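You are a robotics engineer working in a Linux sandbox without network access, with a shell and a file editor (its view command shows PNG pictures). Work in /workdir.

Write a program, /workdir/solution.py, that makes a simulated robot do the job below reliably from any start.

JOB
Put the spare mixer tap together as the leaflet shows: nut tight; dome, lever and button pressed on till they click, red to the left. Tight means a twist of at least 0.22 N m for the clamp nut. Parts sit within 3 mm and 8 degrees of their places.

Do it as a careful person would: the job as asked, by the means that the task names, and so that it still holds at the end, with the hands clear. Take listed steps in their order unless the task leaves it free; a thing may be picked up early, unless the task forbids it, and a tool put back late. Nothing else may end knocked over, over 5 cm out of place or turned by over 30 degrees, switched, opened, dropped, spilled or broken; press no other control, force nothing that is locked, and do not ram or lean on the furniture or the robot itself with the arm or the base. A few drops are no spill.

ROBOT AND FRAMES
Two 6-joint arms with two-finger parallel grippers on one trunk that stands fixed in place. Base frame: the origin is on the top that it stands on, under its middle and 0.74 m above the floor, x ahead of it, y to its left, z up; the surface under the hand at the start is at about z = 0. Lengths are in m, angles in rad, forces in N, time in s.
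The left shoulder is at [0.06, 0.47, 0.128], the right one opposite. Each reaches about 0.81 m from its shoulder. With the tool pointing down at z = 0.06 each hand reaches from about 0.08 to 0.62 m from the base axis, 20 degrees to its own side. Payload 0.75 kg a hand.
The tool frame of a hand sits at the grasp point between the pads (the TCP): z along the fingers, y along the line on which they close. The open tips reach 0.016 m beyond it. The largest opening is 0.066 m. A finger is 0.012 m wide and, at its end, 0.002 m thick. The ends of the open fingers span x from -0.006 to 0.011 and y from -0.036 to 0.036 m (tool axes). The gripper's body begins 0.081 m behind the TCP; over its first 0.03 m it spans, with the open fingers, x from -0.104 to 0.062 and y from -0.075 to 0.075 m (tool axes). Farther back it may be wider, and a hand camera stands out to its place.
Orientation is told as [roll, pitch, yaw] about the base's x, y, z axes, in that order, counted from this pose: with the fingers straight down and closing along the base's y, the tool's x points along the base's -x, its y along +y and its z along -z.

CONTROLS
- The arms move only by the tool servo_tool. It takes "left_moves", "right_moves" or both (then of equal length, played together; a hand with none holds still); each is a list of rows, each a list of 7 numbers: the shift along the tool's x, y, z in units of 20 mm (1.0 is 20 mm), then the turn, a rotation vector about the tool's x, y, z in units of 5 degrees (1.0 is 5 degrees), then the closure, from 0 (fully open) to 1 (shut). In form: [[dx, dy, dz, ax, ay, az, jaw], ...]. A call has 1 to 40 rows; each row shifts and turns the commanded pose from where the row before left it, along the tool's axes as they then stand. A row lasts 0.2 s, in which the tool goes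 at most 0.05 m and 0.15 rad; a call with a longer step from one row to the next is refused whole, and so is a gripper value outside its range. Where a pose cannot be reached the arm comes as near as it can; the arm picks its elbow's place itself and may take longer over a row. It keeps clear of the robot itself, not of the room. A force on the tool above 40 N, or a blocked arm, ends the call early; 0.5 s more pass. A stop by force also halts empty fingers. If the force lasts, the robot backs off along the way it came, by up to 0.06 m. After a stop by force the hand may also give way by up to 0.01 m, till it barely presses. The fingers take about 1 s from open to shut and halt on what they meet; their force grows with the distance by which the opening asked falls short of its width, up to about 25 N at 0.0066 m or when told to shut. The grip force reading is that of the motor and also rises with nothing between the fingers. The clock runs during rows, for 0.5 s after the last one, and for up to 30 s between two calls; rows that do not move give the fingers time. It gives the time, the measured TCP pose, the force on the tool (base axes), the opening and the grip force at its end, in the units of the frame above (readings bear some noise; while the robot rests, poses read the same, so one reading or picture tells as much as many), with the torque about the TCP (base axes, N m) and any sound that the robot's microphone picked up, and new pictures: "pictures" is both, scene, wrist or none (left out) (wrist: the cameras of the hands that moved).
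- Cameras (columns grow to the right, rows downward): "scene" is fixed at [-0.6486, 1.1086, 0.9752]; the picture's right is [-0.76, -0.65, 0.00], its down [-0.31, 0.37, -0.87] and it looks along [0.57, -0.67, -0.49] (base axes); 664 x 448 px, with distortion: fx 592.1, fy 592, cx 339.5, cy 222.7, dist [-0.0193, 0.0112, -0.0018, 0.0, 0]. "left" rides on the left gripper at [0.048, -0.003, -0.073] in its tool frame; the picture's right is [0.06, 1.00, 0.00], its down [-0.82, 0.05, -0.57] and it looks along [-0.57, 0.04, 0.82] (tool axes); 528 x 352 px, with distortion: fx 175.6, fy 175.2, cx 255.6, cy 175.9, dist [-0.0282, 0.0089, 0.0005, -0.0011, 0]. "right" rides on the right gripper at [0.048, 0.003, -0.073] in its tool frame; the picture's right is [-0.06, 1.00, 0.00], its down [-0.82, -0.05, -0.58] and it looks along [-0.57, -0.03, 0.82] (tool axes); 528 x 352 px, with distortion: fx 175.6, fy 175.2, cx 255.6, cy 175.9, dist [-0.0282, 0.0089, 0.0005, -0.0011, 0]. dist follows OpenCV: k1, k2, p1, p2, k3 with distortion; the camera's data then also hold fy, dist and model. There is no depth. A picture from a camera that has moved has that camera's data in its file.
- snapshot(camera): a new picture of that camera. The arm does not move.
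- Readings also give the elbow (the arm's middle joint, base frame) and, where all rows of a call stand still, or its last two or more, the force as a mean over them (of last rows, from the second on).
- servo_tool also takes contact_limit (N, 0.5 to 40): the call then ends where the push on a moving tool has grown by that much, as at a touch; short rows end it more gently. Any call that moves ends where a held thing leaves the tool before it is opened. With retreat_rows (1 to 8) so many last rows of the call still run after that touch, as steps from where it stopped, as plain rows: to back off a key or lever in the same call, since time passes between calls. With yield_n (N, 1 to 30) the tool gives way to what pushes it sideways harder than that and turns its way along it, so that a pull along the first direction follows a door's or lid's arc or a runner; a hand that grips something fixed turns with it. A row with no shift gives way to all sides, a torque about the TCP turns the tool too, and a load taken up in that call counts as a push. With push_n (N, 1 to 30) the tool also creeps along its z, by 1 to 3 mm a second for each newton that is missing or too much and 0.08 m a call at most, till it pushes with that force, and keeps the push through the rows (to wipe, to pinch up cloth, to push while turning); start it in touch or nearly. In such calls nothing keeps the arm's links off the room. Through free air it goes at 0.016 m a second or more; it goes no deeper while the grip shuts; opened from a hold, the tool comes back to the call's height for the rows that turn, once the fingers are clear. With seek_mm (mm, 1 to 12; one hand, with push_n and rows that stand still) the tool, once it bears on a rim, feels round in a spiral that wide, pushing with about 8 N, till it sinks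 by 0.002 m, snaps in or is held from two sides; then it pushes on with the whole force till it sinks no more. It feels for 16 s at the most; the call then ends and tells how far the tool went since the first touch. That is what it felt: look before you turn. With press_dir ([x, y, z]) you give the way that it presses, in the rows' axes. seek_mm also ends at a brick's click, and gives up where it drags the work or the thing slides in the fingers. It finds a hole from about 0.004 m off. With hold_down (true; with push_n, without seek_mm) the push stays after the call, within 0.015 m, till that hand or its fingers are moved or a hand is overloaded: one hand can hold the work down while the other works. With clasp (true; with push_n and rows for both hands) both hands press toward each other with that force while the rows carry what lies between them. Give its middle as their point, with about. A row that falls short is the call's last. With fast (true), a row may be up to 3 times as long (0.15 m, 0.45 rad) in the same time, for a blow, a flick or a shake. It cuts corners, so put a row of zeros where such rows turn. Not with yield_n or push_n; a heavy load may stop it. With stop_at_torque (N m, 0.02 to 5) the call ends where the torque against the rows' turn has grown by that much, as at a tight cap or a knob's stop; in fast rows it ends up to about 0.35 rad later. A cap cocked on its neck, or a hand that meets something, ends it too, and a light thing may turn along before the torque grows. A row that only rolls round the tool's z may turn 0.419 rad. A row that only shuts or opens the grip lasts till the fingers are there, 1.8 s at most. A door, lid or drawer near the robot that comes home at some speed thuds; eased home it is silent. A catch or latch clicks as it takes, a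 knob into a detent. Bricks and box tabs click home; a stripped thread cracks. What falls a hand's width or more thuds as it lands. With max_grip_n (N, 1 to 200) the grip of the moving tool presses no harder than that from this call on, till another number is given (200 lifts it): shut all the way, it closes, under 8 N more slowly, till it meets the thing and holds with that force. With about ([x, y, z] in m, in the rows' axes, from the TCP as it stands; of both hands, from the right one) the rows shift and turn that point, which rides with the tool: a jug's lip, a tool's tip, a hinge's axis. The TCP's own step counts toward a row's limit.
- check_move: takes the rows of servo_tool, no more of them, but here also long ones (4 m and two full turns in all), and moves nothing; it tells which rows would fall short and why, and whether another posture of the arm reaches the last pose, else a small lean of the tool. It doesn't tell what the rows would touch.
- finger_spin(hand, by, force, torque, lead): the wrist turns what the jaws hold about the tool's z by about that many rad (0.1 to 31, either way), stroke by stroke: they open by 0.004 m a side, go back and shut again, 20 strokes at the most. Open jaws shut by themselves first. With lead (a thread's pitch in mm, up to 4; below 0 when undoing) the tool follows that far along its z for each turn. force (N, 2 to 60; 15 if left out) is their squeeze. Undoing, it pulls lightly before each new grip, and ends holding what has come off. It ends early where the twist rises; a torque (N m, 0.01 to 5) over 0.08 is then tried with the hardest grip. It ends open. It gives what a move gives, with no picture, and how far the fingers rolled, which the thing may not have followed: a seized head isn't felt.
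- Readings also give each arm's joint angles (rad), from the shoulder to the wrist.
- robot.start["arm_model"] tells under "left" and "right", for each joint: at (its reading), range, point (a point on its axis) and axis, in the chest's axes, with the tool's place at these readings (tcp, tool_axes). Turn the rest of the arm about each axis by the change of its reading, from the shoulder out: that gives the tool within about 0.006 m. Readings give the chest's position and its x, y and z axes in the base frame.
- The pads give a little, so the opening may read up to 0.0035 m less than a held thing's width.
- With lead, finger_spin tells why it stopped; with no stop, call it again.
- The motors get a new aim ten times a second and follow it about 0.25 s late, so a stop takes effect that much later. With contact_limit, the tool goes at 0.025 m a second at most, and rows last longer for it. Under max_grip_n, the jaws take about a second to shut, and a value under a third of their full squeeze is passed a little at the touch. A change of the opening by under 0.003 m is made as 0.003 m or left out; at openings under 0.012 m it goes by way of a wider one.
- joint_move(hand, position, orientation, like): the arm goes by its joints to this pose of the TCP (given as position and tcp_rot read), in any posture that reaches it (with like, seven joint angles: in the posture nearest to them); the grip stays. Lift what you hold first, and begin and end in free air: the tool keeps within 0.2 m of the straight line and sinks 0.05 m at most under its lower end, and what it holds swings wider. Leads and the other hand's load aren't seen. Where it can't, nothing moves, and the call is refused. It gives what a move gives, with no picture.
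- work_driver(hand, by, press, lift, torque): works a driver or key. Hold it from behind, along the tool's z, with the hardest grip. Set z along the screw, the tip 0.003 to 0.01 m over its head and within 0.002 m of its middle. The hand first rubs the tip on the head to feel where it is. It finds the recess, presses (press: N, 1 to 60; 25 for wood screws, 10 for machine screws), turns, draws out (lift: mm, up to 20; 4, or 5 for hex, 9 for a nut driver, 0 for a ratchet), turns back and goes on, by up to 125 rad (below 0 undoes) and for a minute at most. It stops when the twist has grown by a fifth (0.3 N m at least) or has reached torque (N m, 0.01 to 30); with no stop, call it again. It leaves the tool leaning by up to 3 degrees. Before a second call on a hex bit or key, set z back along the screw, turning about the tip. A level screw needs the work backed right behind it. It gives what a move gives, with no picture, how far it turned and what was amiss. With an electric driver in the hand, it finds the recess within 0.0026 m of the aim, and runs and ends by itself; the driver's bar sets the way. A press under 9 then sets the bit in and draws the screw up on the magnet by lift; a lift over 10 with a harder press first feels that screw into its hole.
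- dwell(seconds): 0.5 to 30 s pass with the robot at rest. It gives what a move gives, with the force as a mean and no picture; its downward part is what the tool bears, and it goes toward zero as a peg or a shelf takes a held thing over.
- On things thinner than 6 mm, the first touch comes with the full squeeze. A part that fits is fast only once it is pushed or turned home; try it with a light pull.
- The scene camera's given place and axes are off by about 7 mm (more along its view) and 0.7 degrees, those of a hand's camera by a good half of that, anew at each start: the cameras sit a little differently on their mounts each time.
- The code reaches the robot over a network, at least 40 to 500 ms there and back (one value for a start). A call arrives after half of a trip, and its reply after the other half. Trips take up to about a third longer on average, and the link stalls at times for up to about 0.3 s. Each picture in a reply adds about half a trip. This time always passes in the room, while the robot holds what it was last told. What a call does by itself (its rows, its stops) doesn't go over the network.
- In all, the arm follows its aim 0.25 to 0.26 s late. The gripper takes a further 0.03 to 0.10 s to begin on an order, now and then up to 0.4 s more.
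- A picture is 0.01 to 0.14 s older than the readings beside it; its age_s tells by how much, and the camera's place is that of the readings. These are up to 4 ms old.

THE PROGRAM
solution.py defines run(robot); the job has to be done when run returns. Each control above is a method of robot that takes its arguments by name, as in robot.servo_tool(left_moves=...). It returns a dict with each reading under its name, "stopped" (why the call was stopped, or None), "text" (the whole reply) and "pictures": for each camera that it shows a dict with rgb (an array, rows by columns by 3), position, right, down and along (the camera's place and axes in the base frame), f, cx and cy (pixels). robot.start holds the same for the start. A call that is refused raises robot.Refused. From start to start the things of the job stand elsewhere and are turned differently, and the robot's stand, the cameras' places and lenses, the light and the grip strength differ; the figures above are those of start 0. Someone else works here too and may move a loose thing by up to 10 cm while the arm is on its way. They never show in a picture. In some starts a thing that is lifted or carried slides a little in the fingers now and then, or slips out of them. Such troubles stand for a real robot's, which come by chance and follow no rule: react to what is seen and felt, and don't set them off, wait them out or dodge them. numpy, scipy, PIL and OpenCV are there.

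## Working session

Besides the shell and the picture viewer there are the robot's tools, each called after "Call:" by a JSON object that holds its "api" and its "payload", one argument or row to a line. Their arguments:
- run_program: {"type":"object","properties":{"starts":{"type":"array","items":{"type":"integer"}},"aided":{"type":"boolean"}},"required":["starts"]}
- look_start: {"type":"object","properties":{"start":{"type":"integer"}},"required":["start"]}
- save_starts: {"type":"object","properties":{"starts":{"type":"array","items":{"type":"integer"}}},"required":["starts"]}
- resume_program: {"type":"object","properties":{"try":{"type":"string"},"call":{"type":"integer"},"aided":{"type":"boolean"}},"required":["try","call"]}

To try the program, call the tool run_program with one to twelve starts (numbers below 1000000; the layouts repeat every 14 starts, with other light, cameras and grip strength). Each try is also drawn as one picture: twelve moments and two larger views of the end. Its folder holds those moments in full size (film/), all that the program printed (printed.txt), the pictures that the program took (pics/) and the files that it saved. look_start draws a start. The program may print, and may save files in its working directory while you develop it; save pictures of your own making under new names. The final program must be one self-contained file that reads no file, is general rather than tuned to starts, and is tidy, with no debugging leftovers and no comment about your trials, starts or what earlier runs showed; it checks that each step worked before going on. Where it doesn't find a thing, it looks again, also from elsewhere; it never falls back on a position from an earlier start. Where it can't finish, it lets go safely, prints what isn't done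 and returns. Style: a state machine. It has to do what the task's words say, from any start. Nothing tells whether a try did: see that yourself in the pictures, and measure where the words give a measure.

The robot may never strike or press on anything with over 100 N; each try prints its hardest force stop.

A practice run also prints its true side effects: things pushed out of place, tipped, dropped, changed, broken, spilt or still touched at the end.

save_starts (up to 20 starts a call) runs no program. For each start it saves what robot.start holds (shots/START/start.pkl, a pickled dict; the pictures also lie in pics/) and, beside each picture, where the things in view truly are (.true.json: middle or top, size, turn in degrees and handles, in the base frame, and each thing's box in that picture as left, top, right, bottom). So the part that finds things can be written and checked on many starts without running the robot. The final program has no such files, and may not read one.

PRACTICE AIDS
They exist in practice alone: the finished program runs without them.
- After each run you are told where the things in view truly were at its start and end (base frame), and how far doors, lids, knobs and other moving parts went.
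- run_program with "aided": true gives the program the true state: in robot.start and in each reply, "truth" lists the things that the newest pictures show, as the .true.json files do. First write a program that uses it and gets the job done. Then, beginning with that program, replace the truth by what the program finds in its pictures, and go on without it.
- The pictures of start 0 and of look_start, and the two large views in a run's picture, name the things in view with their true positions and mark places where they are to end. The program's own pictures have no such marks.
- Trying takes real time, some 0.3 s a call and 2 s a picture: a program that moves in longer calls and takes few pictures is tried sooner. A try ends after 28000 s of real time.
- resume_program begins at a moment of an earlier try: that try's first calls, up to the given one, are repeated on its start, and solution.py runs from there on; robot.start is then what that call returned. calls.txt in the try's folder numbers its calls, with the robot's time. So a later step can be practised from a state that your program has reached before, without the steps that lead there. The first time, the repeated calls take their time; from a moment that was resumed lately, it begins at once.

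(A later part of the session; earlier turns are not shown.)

View /workdir/v/a.png

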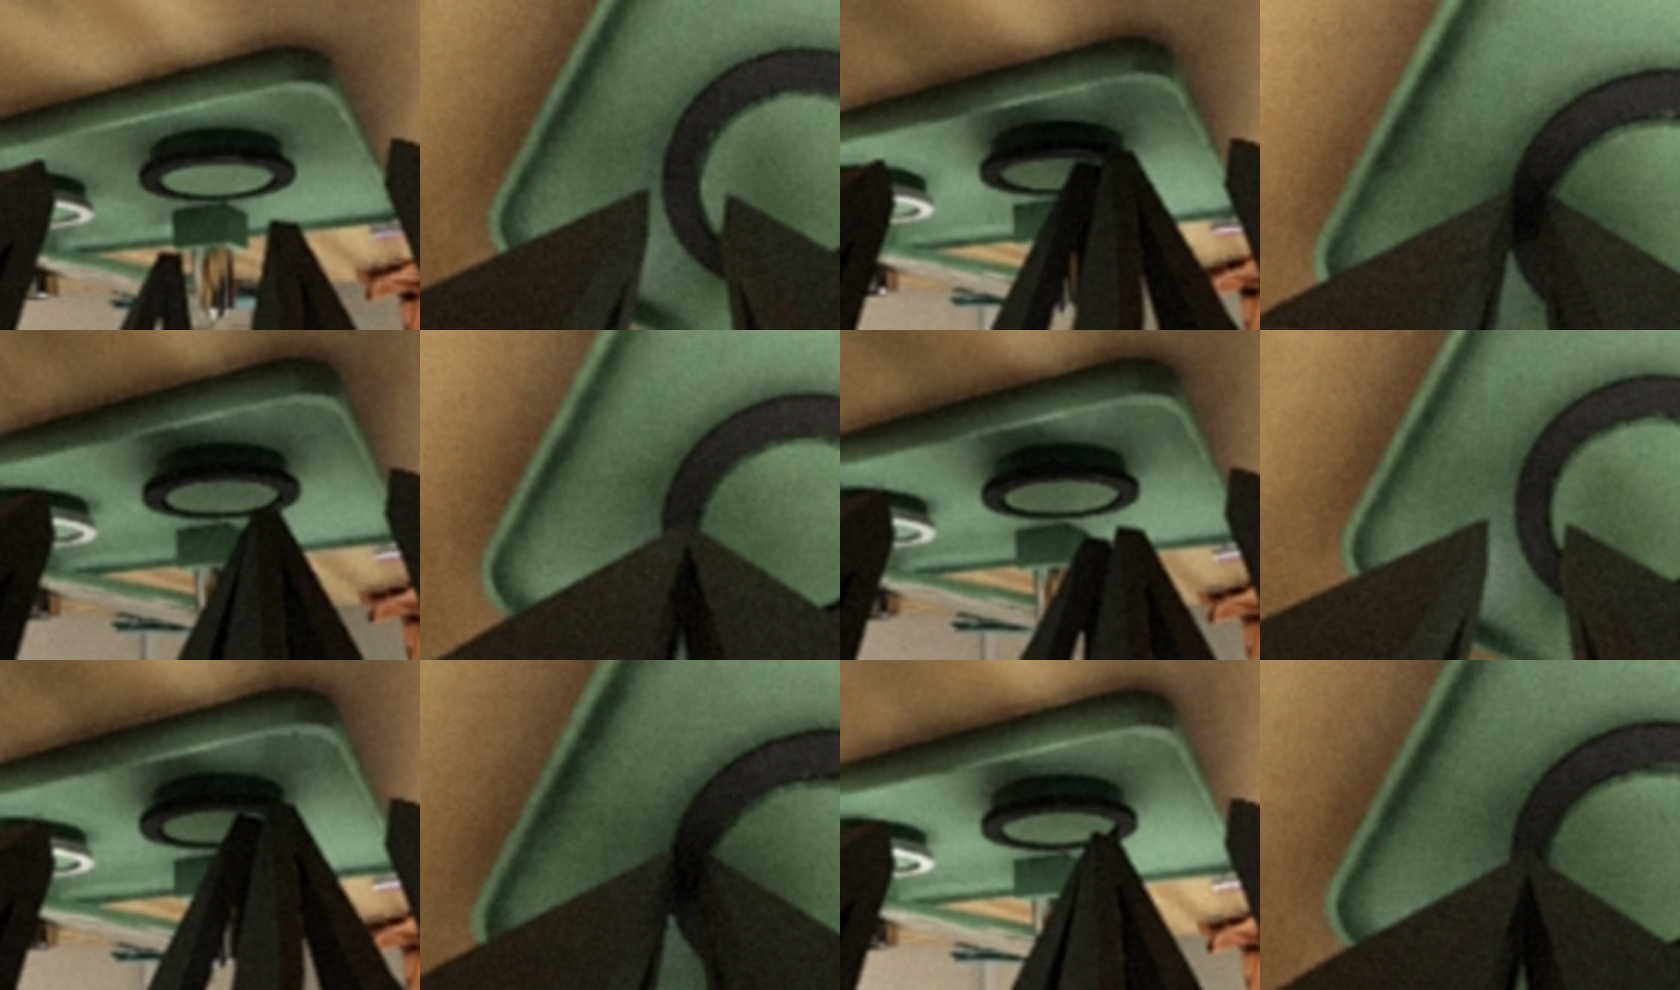

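```bash
cd /workdir && ls && wc -l src/*.py dev.py x4.py y.py && cat src/a_geom.py src/b_shapes.py
```

```text
ba1.py
ba2.py
base.py
build.sh
crop.py
dev.py
e1.py
e2.py
e3.py
ef.py
em.py
fing.py
fitp.py
kin.py
kp.py
lagp.py
mk.sh
mont.py
ov.py
pics
plot.py
runs
shots
sol.py
solution.py
src
start0
sysid.py
t1.py
t2.py
t3.py
t4.py
v
x1.py
x2.py
x3.py
x4.py
y.py
   97 src/a_geom.py
  135 src/b_shapes.py
  104 src/c_shot.py
   91 src/d_belief.py
  133 src/e_hand.py
  112 src/e_move.py
  106 src/f_track.py
   61 dev.py
   85 x4.py
   18 y.py
  942 total
"""Puts the spare mixer tap together.

The hand cameras follow the outlines of the parts.  One Kalman filter holds where the parts are and how far
each arm truly is from its readings, and all moves are planned in these true places.  A state machine takes
part after part through: find, pick, line up, put on, fasten, check.

Lengths are in mm and angles in rad; poses are 4 x 4 matrices.  In a part's own frame z is up, the origin
is the middle of its foot, and the front of the tap lies toward -y.
"""
from dataclasses import dataclass, field
from enum import Enum, auto
from functools import cached_property

import cv2
import numpy as np
from scipy.spatial.transform import Rotation


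# ---------------------------------------------------------------- geometry

UP = np.array([0.0, 0.0, 1.0])
FINGERS_DOWN = np.diag([-1.0, 1.0, -1.0])


def rotation(vector):
    return cv2.Rodrigues(np.array(vector, float))[0]


def rotation_vector(matrix):
    return Rotation.from_matrix(matrix).as_rotvec()


def pose(position=(0, 0, 0), axes=np.eye(3)):
    result = np.eye(4)
    result[:3, :3], result[:3, 3] = axes, position
    return result


def turned(yaw):
    return pose(axes=rotation(UP * yaw))


def raised(frame, height):
    return pose(UP * height) @ frame


def nudge(step):
    """The pose of a small shift and turn, given as six numbers."""
    return pose(step[:3], rotation(step[3:]))


def difference(goal, frame):
    """The shift and turn, in base axes, that lead from a frame to a goal."""
    return np.r_[goal[:3, 3] - frame[:3, 3], rotation_vector(goal[:3, :3] @ frame[:3, :3].T)]


def inverse(frame):
    return pose(-frame[:3, :3].T @ frame[:3, 3], frame[:3, :3].T)


def placed(frame, points):
    return np.asarray(points, float) @ frame[:3, :3].T + frame[:3, 3]


def twist_map(frame):
    """Maps a nudge of a frame to a twist about the base's origin."""
    result = np.zeros((6, 6))
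    result[:3, :3] = result[3:, 3:] = frame[:3, :3]
    result[:3, 3:] = np.cross(frame[:3, 3], frame[:3, :3].T).T
    return result


def yaw_of(frame):
    return np.arctan2(frame[1, 0] - frame[0, 1], frame[0, 0] + frame[1, 1])


def tilt_of(frame):
    return np.arccos(np.clip(frame[2, 2], -1, 1))


def wrap(angle):
    return (angle + np.pi) % (2 * np.pi) - np.pi


def heading(yaw):
    return np.array([np.cos(yaw), np.sin(yaw), 0.0])


def unit(vectors):
    return vectors / (np.linalg.norm(vectors, axis=-1, keepdims=True) + 1e-12)


def tool_axes(yaw, lean):
    """Fingers down, leaning their tips toward the heading yaw and closing across it."""
    return rotation(UP * yaw) @ rotation([0, -lean, 0]) @ FINGERS_DOWN


# ---------------------------------------------------------------- shapes

@dataclass
class Edge:
    """Points on an edge.  Seen from outside, the material lies to the left of the tangents."""
    points: np.ndarray
    tangents: np.ndarray
    look: str
    facing: np.ndarray = None       # if given, a point counts only where this vector is toward the eye

    def moved(self, frame):
        return Edge(placed(frame, self.points), self.tangents @ frame[:3, :3].T, self.look)


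@dataclass
class Tube:
    """A solid round its frame's z.  It hides what is behind it; with a look, its flanks are edges."""
    inner: float
    outer: float
    bottom: float
    top: float
    look: str = None
    frame: np.ndarray = field(default_factory=pose)

    def flanks(self, eye):
        eye = placed(inverse(self.frame), eye)
        distance = np.hypot(eye[0], eye[1])
        if self.look is None or distance < self.outer + 2:
            return []
        toward, half = np.arctan2(eye[1], eye[0]), np.arccos(self.outer / distance)
        edges = []
        for side in (-1, 1):
            foot = self.outer * heading(toward + side * half)
            ends = placed(self.frame, [foot + UP * self.bottom, foot + UP * self.top][::side])
            edges.append(line(*ends, self.look))
        return edges

    def hides(self, points, eye, margin):
        back = inverse(self.frame)
        points = placed(back, points)
        rays = placed(back, eye) - points + 1e-9
        a = (self.bottom - margin - points[:, 2]) / rays[:, 2]
        b = (self.top + margin - points[:, 2]) / rays[:, 2]
        enter, leave = np.maximum(np.minimum(a, b), 0), np.minimum(np.maximum(a, b), 1)
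        nearest = np.clip(-(points[:, :2] * rays[:, :2]).sum(1) / (rays[:, :2] ** 2).sum(1), enter, leave)
        radii = [np.linalg.norm(points[:, :2] + t[:, None] * rays[:, :2], axis=1) for t in (nearest, enter, leave)]
        return (leave > enter) & (radii[0] < self.outer + margin) & (np.maximum(*radii[1:]) > self.inner - margin)


@dataclass
class Shape:
    edges: list
    tubes: list = ()

    def outline(self, eye):
        """Points, tangents, looks and edge numbers of what an eye in the shape's frame can see of it."""
        edges = self.edges + [edge for tube in self.tubes for edge in tube.flanks(eye)]
        points = np.vstack([edge.points for edge in edges])
        number = np.repeat(np.arange(len(edges)), [len(edge.points) for edge in edges])
        seen = np.concatenate([np.ones(len(edge.points), bool) if edge.facing is None
                               else (edge.facing * (eye - edge.points)).sum(1) > 0 for edge in edges])
        for tube in self.tubes:
            seen &= ~tube.hides(points, eye, -0.3)
        looks = np.array([edge.look for edge in edges])[number]
        return points[seen], np.vstack([edge.tangents for edge in edges])[seen], looks[seen], number[seen]


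def circle(radius, z, look, side=0, gap=0.0):
    """A negative radius makes a hole's edge.  side 1 keeps the near half and -1 the far half; gap leaves the front out."""
    count = int(np.clip(1.7 * abs(radius), 20, 44))
    angles = (np.arange(count) + 0.5) * 2 * np.pi / count
    angles = angles[np.abs(wrap(angles + np.pi / 2)) > gap]
    outward = np.c_[np.cos(angles), np.sin(angles), 0 * angles]
    return Edge(abs(radius) * outward + UP * z, np.sign(radius) * np.cross(UP, outward), look,
                side * outward if side else None)


def line(start, end, look, facing=None):
    start, end = np.array(start, float), np.array(end, float)
    count = int(np.clip(np.linalg.norm(end - start) / 3, 3, 22))
    share = (np.arange(count)[:, None] + 1) / (count + 1)
    return Edge(start + share * (end - start), np.tile(unit(end - start), (count, 1)), look,
                None if facing is None else np.tile(facing, (count, 1)))


def polyline(corners, look, facing=None):
    return [line(start, end, look, facing) for start, end in zip(corners, corners[1:])]


def rectangle(half_x, half_y, z, look, side=0, corner=0.0):
    edges = []
    for quarter in range(4):
        outward, along = heading(quarter * np.pi / 2), heading((quarter + 1) * np.pi / 2)
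        out, half = (half_y, half_x - corner) if quarter % 2 else (half_x, half_y - corner)
        middle = out * outward + UP * z
        edges.append(line(middle - half * along, middle + half * along, look, side * outward if side else None))
    return edges


def bar(radius, start, end, look=None):
    """A round bar that lies in the plane x = 0."""
    along = unit(np.subtract(end, start))
    axes = np.column_stack([[1, 0, 0], np.cross(along, [1, 0, 0]), along])
    return Tube(0, radius, 0, np.linalg.norm(np.subtract(end, start)), look, pose(start, axes))


BOARD_TOP, BODY_TOP = 30.0, 108.0

BODY = Shape([circle(20.8, 106.3, "any", -1, gap=0.25), circle(-18.05, BODY_TOP, "any", gap=0.25),
              circle(20.7, 31.2, "any"), circle(20.6, 55.5, "line"), circle(20.6, 83.6, "line"),
              line([3.5, -20.5, 88], [3.5, -20.5, 106], "any"), line([-3.5, -20.5, 88], [-3.5, -20.5, 106], "any"),
              *rectangle(89.7, 69.7, BOARD_TOP, "any")],
             [Tube(18.05, 20.7, BOARD_TOP, 106.5, "any")])
TRAY = Shape(rectangle(99.2, 139.2, 11, "hue", -1, 15) + rectangle(96.9, 136.9, 1.5, "hue", 1, 15))
SEAL = Shape([circle(27.6, 4, "dark", -1), circle(27.6, 0, "dark", 1), circle(-21.2, 4, "dark", 1)], [Tube(21.2, 27.5, 0, 4)])
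PLINTH = Shape([circle(27.6, 10, "any"), circle(-21.4, 10, "any")], [Tube(21.5, 27.5, 0, 10)])
RING = Shape([circle(26.4, 4.8, "light"), circle(-21.2, 4.8, "light")], [Tube(21.3, 26.3, 0, 4.8)])
SPOUT = Shape([circle(26.4, 40, "any"), circle(-21.1, 40, "any"), circle(26.4, 0, "any", 1),
               circle(11.1, 54, "any").moved(pose((0, -139.5, 0)))],
              [Tube(21.1, 26.4, 0, 40, "any"), bar(7.4, (0, -32, 22.4), (0, -126, 45.7), "any"),
               Tube(0, 11, 22, 54, frame=pose((0, -139.5, 0)))])
CARTRIDGE = Shape([circle(17.4, 37, "blue"), circle(17.2, 1, "blue", 1), circle(12, 50, "light"),
                   circle(-12, 37, "blue", 1), *rectangle(4.4, 4.4, 64, "light"),
                   *polyline([(-2.8, -19.5, 36), (-2.8, -19.5, 17), (2.8, -19.5, 17), (2.8, -19.5, 36)], "light", (0, -1, 0))],
                  [Tube(0, 17.2, 0, 37, "blue"), Tube(0, 12, 37, 50), Tube(0, 4.4, 50, 64)])
NUT = Shape([circle(24.1, 16, "any", -1), circle(-12.4, 16, "any"), circle(27.2, 0, "any", 1)],
            [Tube(12.5, 24, 0, 16), Tube(12.5, 27, 0, 3)])
DOME = Shape([circle(-12.5, 22, "any"), circle(28.2, 14, "any")], [Tube(12.7, 28, 0, 14), Tube(12.7, 18, 14, 21)])
LEVER = Shape([circle(7.1, 27.5, "light"), circle(21.4, 18.3, "any", gap=0.5), circle(18, 23, "any"),
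               *polyline([(-7.7, -25, 18.5), (-7.7, -86, 26.8), (7.7, -86, 26.8), (7.7, -25, 18.5)], "any")],
              [Tube(0, 21.4, 0, 18.3), Tube(0, 18, 18.3, 23), Tube(0, 7, 23, 27.5)])
BUTTON = Shape([circle(9.75, 11, "dark"), circle(12.05, 10, "light", -1), line([0, 9, 11], [0, -9, 11], "blue")],
               [Tube(0, 12, 0, 10)])
```

```bash
cd /workdir && cat src/c_shot.py src/d_belief.py src/e_hand.py
```

```text
# ---------------------------------------------------------------- pictures

# The edge of a finger as a hand camera sees it: tool axes, with y counted from the pad's face.
FINGER = np.array([(15.23, 17.79, -20.0), (8.03, 0.42, 17.5), (-1.67, -0.12, 16.07), (-22.8, 5.77, -41.92)])
STEP = 0.5      # pixels between the samples of a profile across an edge


def finger_corners(opening):
    right = FINGER + [0, opening / 2, 0]
    return right, (right * [1, -1, 1])[::-1]


def sample(image, spots):
    spots = spots.astype(np.float32)
    return cv2.remap(image, spots[..., 0], spots[..., 1], cv2.INTER_LINEAR, borderMode=cv2.BORDER_REPLICATE)


class Shot:
    """One picture of a hand camera."""

    def __init__(self, hand, picture):
        self.hand = hand
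        self.rgb = picture["rgb"]
        self.focal = np.array([picture["f"], picture["fy"]]) * 0.994
        self.middle = np.array([picture["cx"], picture["cy"]])
        self.distortion = picture["dist"]
        self.image = cv2.GaussianBlur(self.rgb.astype(np.float32), (0, 0), 0.7)
        logs = np.log(self.image + 12)
        self.hue = 150 * (logs - logs.mean(2, keepdims=True))

    def pixels(self, points):
        """Where points, given in the camera's frame, appear."""
        depth = np.maximum(points[..., 2], 1.0)
        x, y = points[..., 0] / depth, points[..., 1] / depth
        square = np.minimum(x * x + y * y, 6)
        k1, k2, p1, p2, _ = self.distortion
        gain = 1 + k1 * square + k2 * square * square
        bent = np.stack([x * gain + 2 * p1 * x * y + p2 * (square + 2 * x * x),
                         y * gain + 2 * p2 * x * y + p1 * (square + 2 * y * y)], -1)
        return bent * self.focal + self.middle

    @cached_property
    def free(self):
        """Mask of the pixels that show neither the fingers nor the picture's border."""
        mask = np.ones(self.rgb.shape[:2], np.uint8)
        for corners in finger_corners(self.hand.opening):
            a, b, c, d = self.pixels(placed(inverse(self.hand.mount()), corners))
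            wedge = [b, c, c + 600 * unit(d - c), b + 600 * unit(a - b)]
            cv2.fillConvexPoly(mask, np.round(wedge).astype(np.int32), 0)
        return cv2.erode(mask, np.ones((7, 7), np.uint8), borderValue=0)

    def shows(self, spots):
        index = np.clip(np.round(spots), 0, np.array(self.free.shape[::-1]) - 1).astype(int)
        return self.free[index[..., 1], index[..., 0]] > 0

    def profiles(self, spots, inward, looks, reach):
        """How strong an edge of the wanted look is, from -reach to reach pixels across each spot."""
        offsets = np.arange(-reach - 2, reach + 2 + STEP / 2, STEP)
        across = spots[:, None] + offsets[:, None] * inward[:, None]
        along = inward[:, None, ::-1] * [1, -1]
        colour, hue = (sum(sample(image, across + k * along) for k in (-1, 0, 1)) / 3
                       for image in (self.image, self.hue))
        rise, hue_rise = ((values[:, 6:-2] - values[:, 2:-6]) / 2 for values in (colour, hue))
        size, light = np.linalg.norm(rise, axis=2), colour.sum(2) / 1.7
        agrees = {"any": True, "light": rise[..., 1:].sum(2) > 0, "dark": rise.sum(2) < 0,
                  "blue": hue_rise[..., 2] > hue_rise[..., 0]}
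        strength = {look: size * sign for look, sign in agrees.items()}
        strength["hue"] = np.linalg.norm(hue_rise, axis=2)
        strength["line"] = np.maximum(np.minimum(light[:, :-8], light[:, 8:]) - light[:, 4:-4], 0)
        return np.array([strength[look][row] for row, look in enumerate(looks)])


def nearest_peaks(profiles, expected, width):
    """Offset and strength of the edge that each profile has near the expected offset."""
    before, here, after = profiles[:, :-2], profiles[:, 1:-1], profiles[:, 2:]
    offsets = (np.arange(here.shape[1]) - (here.shape[1] - 1) / 2) * STEP
    offsets = offsets + STEP * np.clip(0.5 * (after - before) / (2 * here - before - after + 1e-6), -1, 1)
    here = here * ((here >= before) & (here > after))
    best = (np.sqrt(here) * np.exp(-0.5 * ((offsets - expected[:, None]) / width) ** 2)).argmax(1)
    rows = np.arange(len(profiles))
    return offsets[rows, best], here[rows, best]


def best_guess(profiles, jacobian, covariance):
    """The likely step that brings most points of an outline onto edges, by a random search that narrows."""
    random = np.random.default_rng(0)
    values, vectors = np.linalg.eigh(covariance)
    root = vectors * np.sqrt(np.maximum(values, 0))
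    motion = (jacobian @ root / STEP).astype(np.float32)
    crest = profiles / (profiles + 8)
    crest = (crest - cv2.GaussianBlur(crest, (25, 1), 6)).astype(np.float32)
    values, vectors = np.linalg.eigh(motion.T @ motion / len(motion))
    guesses = 1.3 * random.normal(size=(2400, 6))
    rows = np.arange(len(profiles))
    for blur in (3.0, 2.0, 1.2, 0.8):
        table = cv2.GaussianBlur(crest, (13, 1), blur)
        columns = np.clip(guesses @ motion.T + table.shape[1] / 2, 0, table.shape[1] - 1).astype(int)
        score = table[rows, columns].sum(1) - 0.12 * (guesses ** 2).sum(1)
        best = guesses[np.argsort(-score)[:40]]
        spread = vectors * np.minimum(0.6 * blur / np.sqrt(np.maximum(values, 1e-9)), 0.15 * blur)
        guesses = np.vstack([best, np.repeat(best, 30, 0) + random.normal(size=(1200, 6)) @ spread.T])
    return root @ best[0]


# ---------------------------------------------------------------- what is believed

class Belief:
    """Mean and covariance of all errors: those of the arms and of the things' places."""

    SIZE = 160

    def __init__(self):
        self.mean, self.cov, self.used = np.zeros(self.SIZE), np.zeros((self.SIZE, self.SIZE)), 0

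    def add(self, sigmas):
        slot = slice(self.used, self.used + len(sigmas))
        self.used = slot.stop
        self.reset(slot, sigmas)
        return slot

    def reset(self, slot, sigmas):
        self.mean[slot] = self.cov[slot] = self.cov[:, slot] = 0
        self.loosen(slot, sigmas)

    def loosen(self, slot, sigmas):
        self.cov[slot, slot] += np.diag(np.square(sigmas))

    def fade(self, slot, keep, sigmas):
        self.mean[slot] *= keep
        self.cov[slot] *= keep
        self.cov[:, slot] *= keep
        self.loosen(slot, np.sqrt(1 - keep ** 2) * np.array(sigmas))

    def gain(self, jacobian, information):
        spread = self.cov @ jacobian.T
        return spread @ np.linalg.inv(np.eye(len(jacobian)) + information @ jacobian @ spread)

    def narrow(self, jacobian, information):
        self.cov -= self.gain(jacobian, information) @ information @ jacobian @ self.cov
        self.cov = (self.cov + self.cov.T) / 2

    def measure(self, jacobian, surprise, sigmas):
        information = np.diag(1 / np.square(sigmas))
        self.mean += self.gain(jacobian, information) @ information @ surprise
        self.narrow(jacobian, information)


def doubt(across, height=None, tilt=0.0, yaw=0.0):
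    """Standard deviations of a pose."""
    return np.array([across, across, across if height is None else height, tilt, tilt, yaw])


class Thing:
    """Something with a shape that lies on the table, or rides on a hand or on another thing."""

    def __init__(self, belief, name, shape):
        self.belief, self.name, self.shape = belief, name, shape
        self.slot = belief.add(np.zeros(6))
        self.parent = self.base = None

    @property
    def known(self):
        return self.base is not None

    def put(self, base, sigmas, parent=None):
        self.base, self.parent = base, parent
        self.belief.reset(self.slot, sigmas)

    def loosen(self, sigmas):
        self.belief.loosen(self.slot, sigmas)

    def local(self):
        return self.base @ nudge(self.belief.mean[self.slot])

    def pose(self):
        return self.parent.pose() @ self.local() if self.parent else self.local()

    def jacobian(self):
        result = self.parent.jacobian() if self.parent else np.zeros((6, Belief.SIZE))
        result[:, self.slot] += twist_map(self.pose())
        return result

    def hand_over(self, parent, sigmas):
        """Lets the thing ride on another parent from where it is now."""
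        frame, jacobian = self.pose(), self.jacobian()
        if parent:
            jacobian = jacobian - parent.jacobian()
        change = np.eye(Belief.SIZE)
        change[self.slot] = np.linalg.solve(twist_map(frame), jacobian)
        self.belief.cov = change @ self.belief.cov @ change.T
        self.belief.mean[self.slot] = 0
        self.base, self.parent = inverse(parent.pose()) @ frame if parent else frame, parent
        self.loosen(sigmas)


# ---------------------------------------------------------------- arms

JOINTS = [0, 1, 3, 4, 5, 6]
WIDEST = 66.0


class Chain:
    """An arm as its readings tell it."""

    def __init__(self, start, side):
        model, chest = start["arm_model"][side], np.array(start["chest position"])
        self.rest = np.array(model["at"])[JOINTS]
        self.points = 1000 * (np.array(model["point"])[JOINTS] + chest)
        self.axes = unit(np.array(model["axis"])[JOINTS])
        self.tool = pose(1000 * (model["tcp"] + chest), Rotation.from_matrix(np.transpose(model["tool_axes"])).as_matrix())
        self.limits = np.array(model["range"])[JOINTS] + [0.12, -0.12]
        self.limits[2, 0] = 0.42

    def forward(self, joints):
        """The tool's pose, and a point on each joint's axis with that axis."""
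        turn, shift, points, axes = np.eye(3), np.zeros(3), [], []
        for point, axis, angle in zip(self.points, self.axes, joints - self.rest):
            point, axis = turn @ point + shift, turn @ axis
            step = rotation(axis * angle)
            turn, shift = step @ turn, step @ (shift - point) + point
            points.append(point)
            axes.append(axis)
        return pose(shift, turn) @ self.tool, np.array(points), np.array(axes)

    def solve(self, goal, joints):
        """Joint angles near the given ones that bring the tool to the goal, or None."""
        scale = np.array([1, 1, 1, 300, 300, 300])
        for _ in range(40):
            tool, points, axes = self.forward(joints)
            error = difference(goal, tool) * scale
            if np.abs(error).max() < 1e-3:
                return joints
            jacobian = np.vstack([np.cross(axes, tool[:3, 3] - points).T, 300 * axes.T])
            step = np.linalg.solve(jacobian.T @ jacobian + np.eye(6), jacobian.T @ error)
            joints = joints + step * min(1, 0.4 / np.abs(step).max())
        return None

    def loads(self, joints):
        """A rough measure, in N m, of the arm's weight on each joint."""
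        tool, points, axes = self.forward(joints)
        middles = (points[1] + points[2]) / 2, (points[2] + points[4]) / 2, (points[4] + tool[:3, 3]) / 2
        return sum(0.0085 * (np.cross(UP, middle - points) * axes).sum(1) * (np.arange(6) <= last)
                   for middle, last in zip(middles, (1, 2, 5)))


class Arm:
    """Where a hand and its camera truly are."""

    WANDER = np.array([0.8, 0.8, 0.8, 0.004, 0.004, 0.004])

    def __init__(self, start, side, belief):
        self.side, self.belief = side, belief
        self.sign = 1 if side == "left" else -1
        self.chain = Chain(start, side)
        self.offset, self.sag = belief.add([0.03] * 6), belief.add([0.012] * 6)
        self.stand, self.wander = belief.add(doubt(3, 3, 0.006, 0.006)), belief.add(self.WANDER)
        self.mounting = belief.add([4, 3, 4.5, 0.004, 0.004, 0.004])
        s = self.sign
        axes = np.transpose([(0.0599 * s, 0.9982, 0), (-0.8167, 0.0489 * s, -0.575), (-0.5739, 0.0346 * s, 0.8182)])
        self.drawn_mount = pose((47.6, -2.8 * s, -73.5), Rotation.from_matrix(axes).as_matrix())
        self.joints = self.chain.rest
        self.read(start)

    def read(self, reply):
        axes = Rotation.from_euler("xyz", reply[self.side + "_tcp_rot"]).as_matrix() @ FINGERS_DOWN
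        self.reading = pose(1000 * np.array(reply[self.side + "_position"]), axes)
        self.opening = 1000 * reply[self.side + "_grip_width"]
        coarse = np.array(reply[self.side + "_joint angles"])[JOINTS]
        joints = self.chain.solve(self.reading, coarse)
        joints = coarse if joints is None else joints
        self.belief.fade(self.wander, np.exp(-np.linalg.norm(joints - self.joints) / 1.5 - 0.002), self.WANDER)
        self.joints, self.loads = joints, self.chain.loads(joints)

    def bent(self, joints, loads):
        return joints + self.belief.mean[self.offset] + self.belief.mean[self.sag] * loads

    def footing(self):
        shoulder = pose(self.chain.points[1])
        return shoulder @ nudge(self.belief.mean[self.stand]) @ inverse(shoulder)

    def pose(self):
        tool = self.chain.forward(self.bent(self.joints, self.loads))[0]
        return self.footing() @ tool @ nudge(self.belief.mean[self.wander])

    def jacobian(self):
        _, points, axes = self.chain.forward(self.bent(self.joints, self.loads))
        result = np.zeros((6, Belief.SIZE))
        result[:, self.offset] = np.vstack([np.cross(points, axes).T, axes.T])
        result[:, self.sag] = result[:, self.offset] * self.loads
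        result[:, self.stand] = twist_map(pose(self.chain.points[1]))
        result[:, self.wander] = twist_map(self.pose())
        return result

    def mount(self):
        error = self.belief.mean[self.mounting]
        return pose(self.drawn_mount[:3, 3] + error[:3], rotation(error[3:]) @ self.drawn_mount[:3, :3])

    def camera(self):
        return self.pose() @ self.mount()

    def camera_jacobian(self):
        result = self.jacobian()
        result[:, self.mounting] = twist_map(self.pose() @ pose(self.mount()[:3, 3]))
        return result

    def joints_for(self, goal, joints):
        """The readings, near the given ones, at which the tool is truly at the goal; None if out of reach."""
        wanted = inverse(self.footing()) @ goal @ inverse(nudge(self.belief.mean[self.wander]))
        bent = self.chain.solve(wanted, joints)
        if bent is None:
            return None
        joints = bent
        for _ in range(3):
            joints = joints + bent - self.bent(joints, self.chain.loads(joints))
        inside = (joints > self.chain.limits[:, 0]) & (joints < self.chain.limits[:, 1])
        return joints if inside.all() else None

    def outward(self, point):
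        """The heading from the shoulder to a point."""
        return np.arctan2(*(point - self.chain.points[1])[1::-1])

    def posture(self, goal):
        """As joints_for, from any posture."""
        outward, yaw = self.outward(goal[:3, 3]), np.arctan2(-goal[0, 1], goal[1, 1])
        seed = np.array([-self.sign * outward, 0.1, 1.6, 0, 1.4, self.sign * wrap(yaw - outward)])
        return self.joints_for(goal, seed)
```

```bash
cd /workdir && cat src/e_move.py src/f_track.py
```

```text
class Trouble(Exception):
    """A step did not go as planned."""


class Hand(Arm):
    """Moves an arm in true places, making up for the friction in its joints."""

    def __init__(self, robot, side, belief):
        super().__init__(robot.start, side, belief)
        self.robot = robot
        self.command, self.slack, self.jaw = self.reading, self.joints, 0.0
        self.play = np.zeros((2, 6))
        self.heard = ""

    def call(self, control, **arguments):
        reply = getattr(self.robot, control)(**arguments)
        self.read(reply)
        self.heard += reply["text"]
        if "now the measured" in reply["text"]:
            self.command, self.slack = self.reading, self.joints + self.friction(self.joints)[0]
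        return reply

    def send(self, commands, **options):
        """Plays commanded joint angles as rows.  Returns the last reply."""
        rows, ends, last = [], [], self.command
        for command in commands:
            step = difference(self.chain.forward(command)[0], last)
            count = int(max(np.linalg.norm(step[:3]) / 45, np.linalg.norm(step[3:]) / 0.14)) + 1
            for _ in range(count):
                back = last[:3, :3].T / count
                rows.append([*map(float, back @ step[:3] / 20), *map(float, np.degrees(back @ step[3:]) / 5), self.jaw])
                last = pose(last[:3, 3] + step[:3] / count, rotation(step[3:] / count) @ last[:3, :3])
                ends.append(last)
        for first in range(0, len(rows), 40):
            self.command = ends[first:first + 40][-1]
            reply = self.call("servo_tool", **{self.side + "_moves": rows[first:first + 40]}, **options)
            if reply["stopped"]:
                break
        return reply

    def shot(self):
        return Shot(self, self.send([self.slack], pictures="wrist")["pictures"][self.side])

    def path(self, start, end, pace):
        """Joint angles along a straight line, in steps of about pace that start and end gently."""
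        first, last = self.chain.forward(start)[0][:3, 3], self.chain.forward(end)[0][:3, 3]
        count = int(1.3 * max(np.linalg.norm(last - first) / pace, np.abs(end - start).max() / 0.13)) + 1
        shares = np.arange(1, count + 1) / count
        path = []
        for share in (shares + 0.5 - 0.5 * np.cos(np.pi * shares)) / 2:
            between = start + share * (end - start)
            joints = self.chain.solve(pose(first + share * (last - first), self.chain.forward(between)[0][:3, :3]), between)
            path.append(between if joints is None or joints[2] < 0.35 else joints)
        return path

    def friction(self, joints):
        """The middle and half the width of the band in which a command leaves shoulder and elbow at rest."""
        _, shoulder, elbow = self.chain.loads(joints)[:3]
        return (np.array([0, 11 - 2.35 * shoulder, 22 - 6.8 * elbow, 0, 0, 0]) / 1000,
                np.array([2.2, 7.5 + 1.6 * abs(shoulder), 7, 3.5, 3.5, 3.5]) / 1000)

    def aim(self, goal):
        joints = self.posture(goal)
        if joints is None:
            raise Trouble(f"a pose is out of the {self.side} hand's reach")
        return joints

    def move(self, *goals, pace=30.0, onward=False):
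        """Takes the tool through true poses to within a few mm, and leaves its joints slack."""
        path = [self.joints]
        for goal in goals:
            path += self.path(path[-1], self.aim(goal), pace)
        bias = onward * (self.slack - self.joints - self.friction(self.joints)[0])
        commands, lead = [], np.zeros(6)
        for before, joints in zip(path, path[1:]):
            (middle, half), step = self.friction(joints), joints - before
            lead = lead + (np.sign(step) * half - lead) * (1 - np.exp(-np.abs(step) / 0.003))
            commands.append(joints + middle + bias + lead)
        self.slack = path[-1] + middle + bias
        self.play[:] = 0
        return not self.send(commands + [commands[-1], self.slack])["stopped"]

    def levers(self):
        """How the TCP shifts with each joint."""
        tool, points, axes = self.chain.forward(self.joints)
        return np.cross(axes, tool[:3, 3] - points).T

    def trim(self, offset, joints=(0, 1, 4), rows=1, learn=0.8):
        """Shifts the tool a little with three joints alone, learning how much play each has."""
        joints = list(joints)
        levers, before = self.levers()[:, joints], self.reading[:3, 3]
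        wanted = np.linalg.solve(levers, offset)
        way = np.sign(wanted) * (np.abs(wanted) * np.linalg.norm(levers, axis=0) > 0.15)
        side = (way > 0).astype(int)
        pulse = self.slack.copy()
        pulse[joints] += way * (np.abs(wanted) + self.friction(self.joints)[1][joints] + self.play[side, joints])
        self.send([pulse] * rows)
        moved = np.linalg.solve(levers, self.reading[:3, 3] - before)
        self.slack = self.slack.copy()
        self.slack[joints] += moved
        self.play[side, joints] += learn * way * (wanted - moved)

    def lead(self):
        """How far the command lies below the place at which it would leave the tool slack."""
        slack = self.chain.forward(self.joints + self.friction(self.joints)[0])[0]
        return slack[2, 3] - self.command[2, 3]

    def grip(self, opening, force=200):
        self.jaw = float(np.clip(1 - opening / WIDEST, 0, 1))
        self.send([self.slack], max_grip_n=force)


# ---------------------------------------------------------------- following outlines

class Outline:
    """A thing's edges as a picture should show them, and how they move when the thing does."""

    def __init__(self, thing, shot, others):
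        camera, frame = shot.hand.camera(), thing.pose()
        to_camera = inverse(camera) @ frame
        points, tangents, looks, number = thing.shape.outline(inverse(to_camera)[:3, 3])
        self.possible = len(points)
        near = placed(to_camera, points)
        spots = shot.pixels(near)
        seen = shot.shows(spots) & (near[:, 2] > 25)
        for other in others:
            if other is not thing and other.known and other.shape.tubes and seen.any():
                to_other = inverse(other.pose())
                inside, eye = placed(to_other @ frame, points), placed(to_other, camera[:3, 3])
                for tube in other.shape.tubes:
                    seen &= ~tube.hides(inside, eye, 0.5 if other.parent is not thing.parent else -0.2)
        self.points, self.spots, self.looks, self.number = points[seen], spots[seen], looks[seen], number[seen]
        self.tangents = tangents[seen]
        slopes = np.stack([shot.pixels(near[seen] + 0.01 * axis) - self.spots for axis in to_camera[:3, :3].T], 1) / 0.01
        self.inward = unit(np.einsum("nk,nki->ni", self.tangents, slopes))[:, ::-1] * [1, -1]
        pull = np.einsum("nki,ni->nk", slopes, self.inward)
        self.motion = np.c_[pull, np.cross(self.points, pull)]
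        self.jacobian = np.linalg.solve(twist_map(frame), thing.jacobian() - shot.hand.camera_jacobian())


def normal_equations(motion, offsets, weights, number):
    """Least squares in which each edge may lie a little to one side as a whole."""
    information, pull = motion.T @ (motion * weights[:, None]), motion.T @ (weights * offsets)
    for edge in np.unique(number):
        w = weights * (number == edge)
        common, total = motion.T @ w, w.sum() + 1 / 0.25 ** 2
        information -= np.outer(common, common) / total
        pull -= common * (w @ offsets) / total
    return information, pull


def track(thing, shot, others, least=0.45):
    """Fits a thing's outline to a picture.  Returns the share of it that was found, or None if it is out of view.

    The belief takes the fit over only if that share is at least the given one."""
    belief = thing.belief
    prior = belief.mean.copy()
    for turn, width in enumerate((1.8, 1.3, 1.0)):
        outline = Outline(thing, shot, others)
        if len(outline.spots) < 14:
            belief.mean = prior
            return None
        motion, jacobian = outline.motion, outline.jacobian
        covariance = jacobian @ belief.cov @ jacobian.T
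        spread = np.sqrt(np.maximum(((motion @ covariance) * motion).sum(1), 0)).max() if turn == 0 else 0
        profiles = shot.profiles(outline.spots, outline.inward, outline.looks, int(min(3 * spread + 4, 45)))
        step = best_guess(profiles, motion, covariance) if spread > 0.7 else np.zeros(6)
        offsets, strength = nearest_peaks(profiles, motion @ step, width)
        drift = jacobian @ (prior - belief.mean)
        for _ in range(3):
            found = strength ** 2 / (strength ** 2 + 5.0 ** 2) / (1 + ((offsets - motion @ step) / (0.55 * width)) ** 2) ** 2
            information, pull = normal_equations(motion, offsets, found / 0.45 ** 2, outline.number)
            change = belief.gain(jacobian, information) @ (pull - information @ drift)
            step = drift + jacobian @ change
        belief.mean = prior + change
    share = np.mean((strength > 3) & (np.abs(offsets - motion @ step) < 0.8))
    if share >= least:
        belief.narrow(jacobian, information)
    else:
        belief.mean = prior
    return share


def calibrate(shot):
    """Finds how the camera sits on its hand from the outline of the open fingers."""
    hand, belief = shot.hand, shot.hand.belief
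    edges = [line(a, b, "dark") for corners in finger_corners(hand.opening) for a, b in zip(corners, corners[1:])]
    points, tangents = np.vstack([e.points for e in edges]), np.vstack([e.tangents for e in edges])
    shade = np.log(np.minimum(shot.image.max(2), 110) + 10)

    def project():
        to_camera = inverse(hand.mount())
        spots = shot.pixels(placed(to_camera, points))
        slopes = np.stack([shot.pixels(placed(to_camera, points + 0.01 * axis)) - spots for axis in np.eye(3)], 1) / 0.01
        return spots, slopes, unit(np.einsum("nk,nki->ni", tangents, slopes))[:, ::-1] * [1, -1]

    prior = belief.mean.copy()
    shift = belief.mean[hand.mounting][:3]
    for span in (14, 3):
        spots, slopes, inward = project()
        grid = np.stack(np.meshgrid(*[np.linspace(-span, span, 17)] * 3), -1).reshape(-1, 3)
        moved = spots - np.einsum("gk,nki->gni", grid, slopes)
        contrast = np.clip(sample(shade, moved - 2 * inward) - sample(shade, moved + 2 * inward), 0, 0.7)
        shift += grid[contrast.mean(1).argmax()]
    jacobian = np.eye(Belief.SIZE)[hand.mounting]
    for width in (2.0, 1.2, 1.0):
        spots, slopes, inward = project()
        pull = -np.einsum("nki,ni->nk", slopes, inward)
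        motion = np.c_[pull, np.cross(points - hand.mount()[:3, 3], pull)]
        offsets, strength = nearest_peaks(shot.profiles(spots, inward, ["dark"] * len(spots), 4), 0 * spots[:, 0], width)
        weights = (strength > 5) / (1 + (offsets / (0.55 * width)) ** 2) ** 2 / 0.6 ** 2
        information = motion.T @ (motion * weights[:, None])
        surprise = motion.T @ (weights * offsets) - information @ jacobian @ (prior - belief.mean)
        belief.mean = prior + belief.gain(jacobian, information) @ surprise
    belief.narrow(jacobian, information)
    return np.mean(np.abs(offsets) < 0.8)
```

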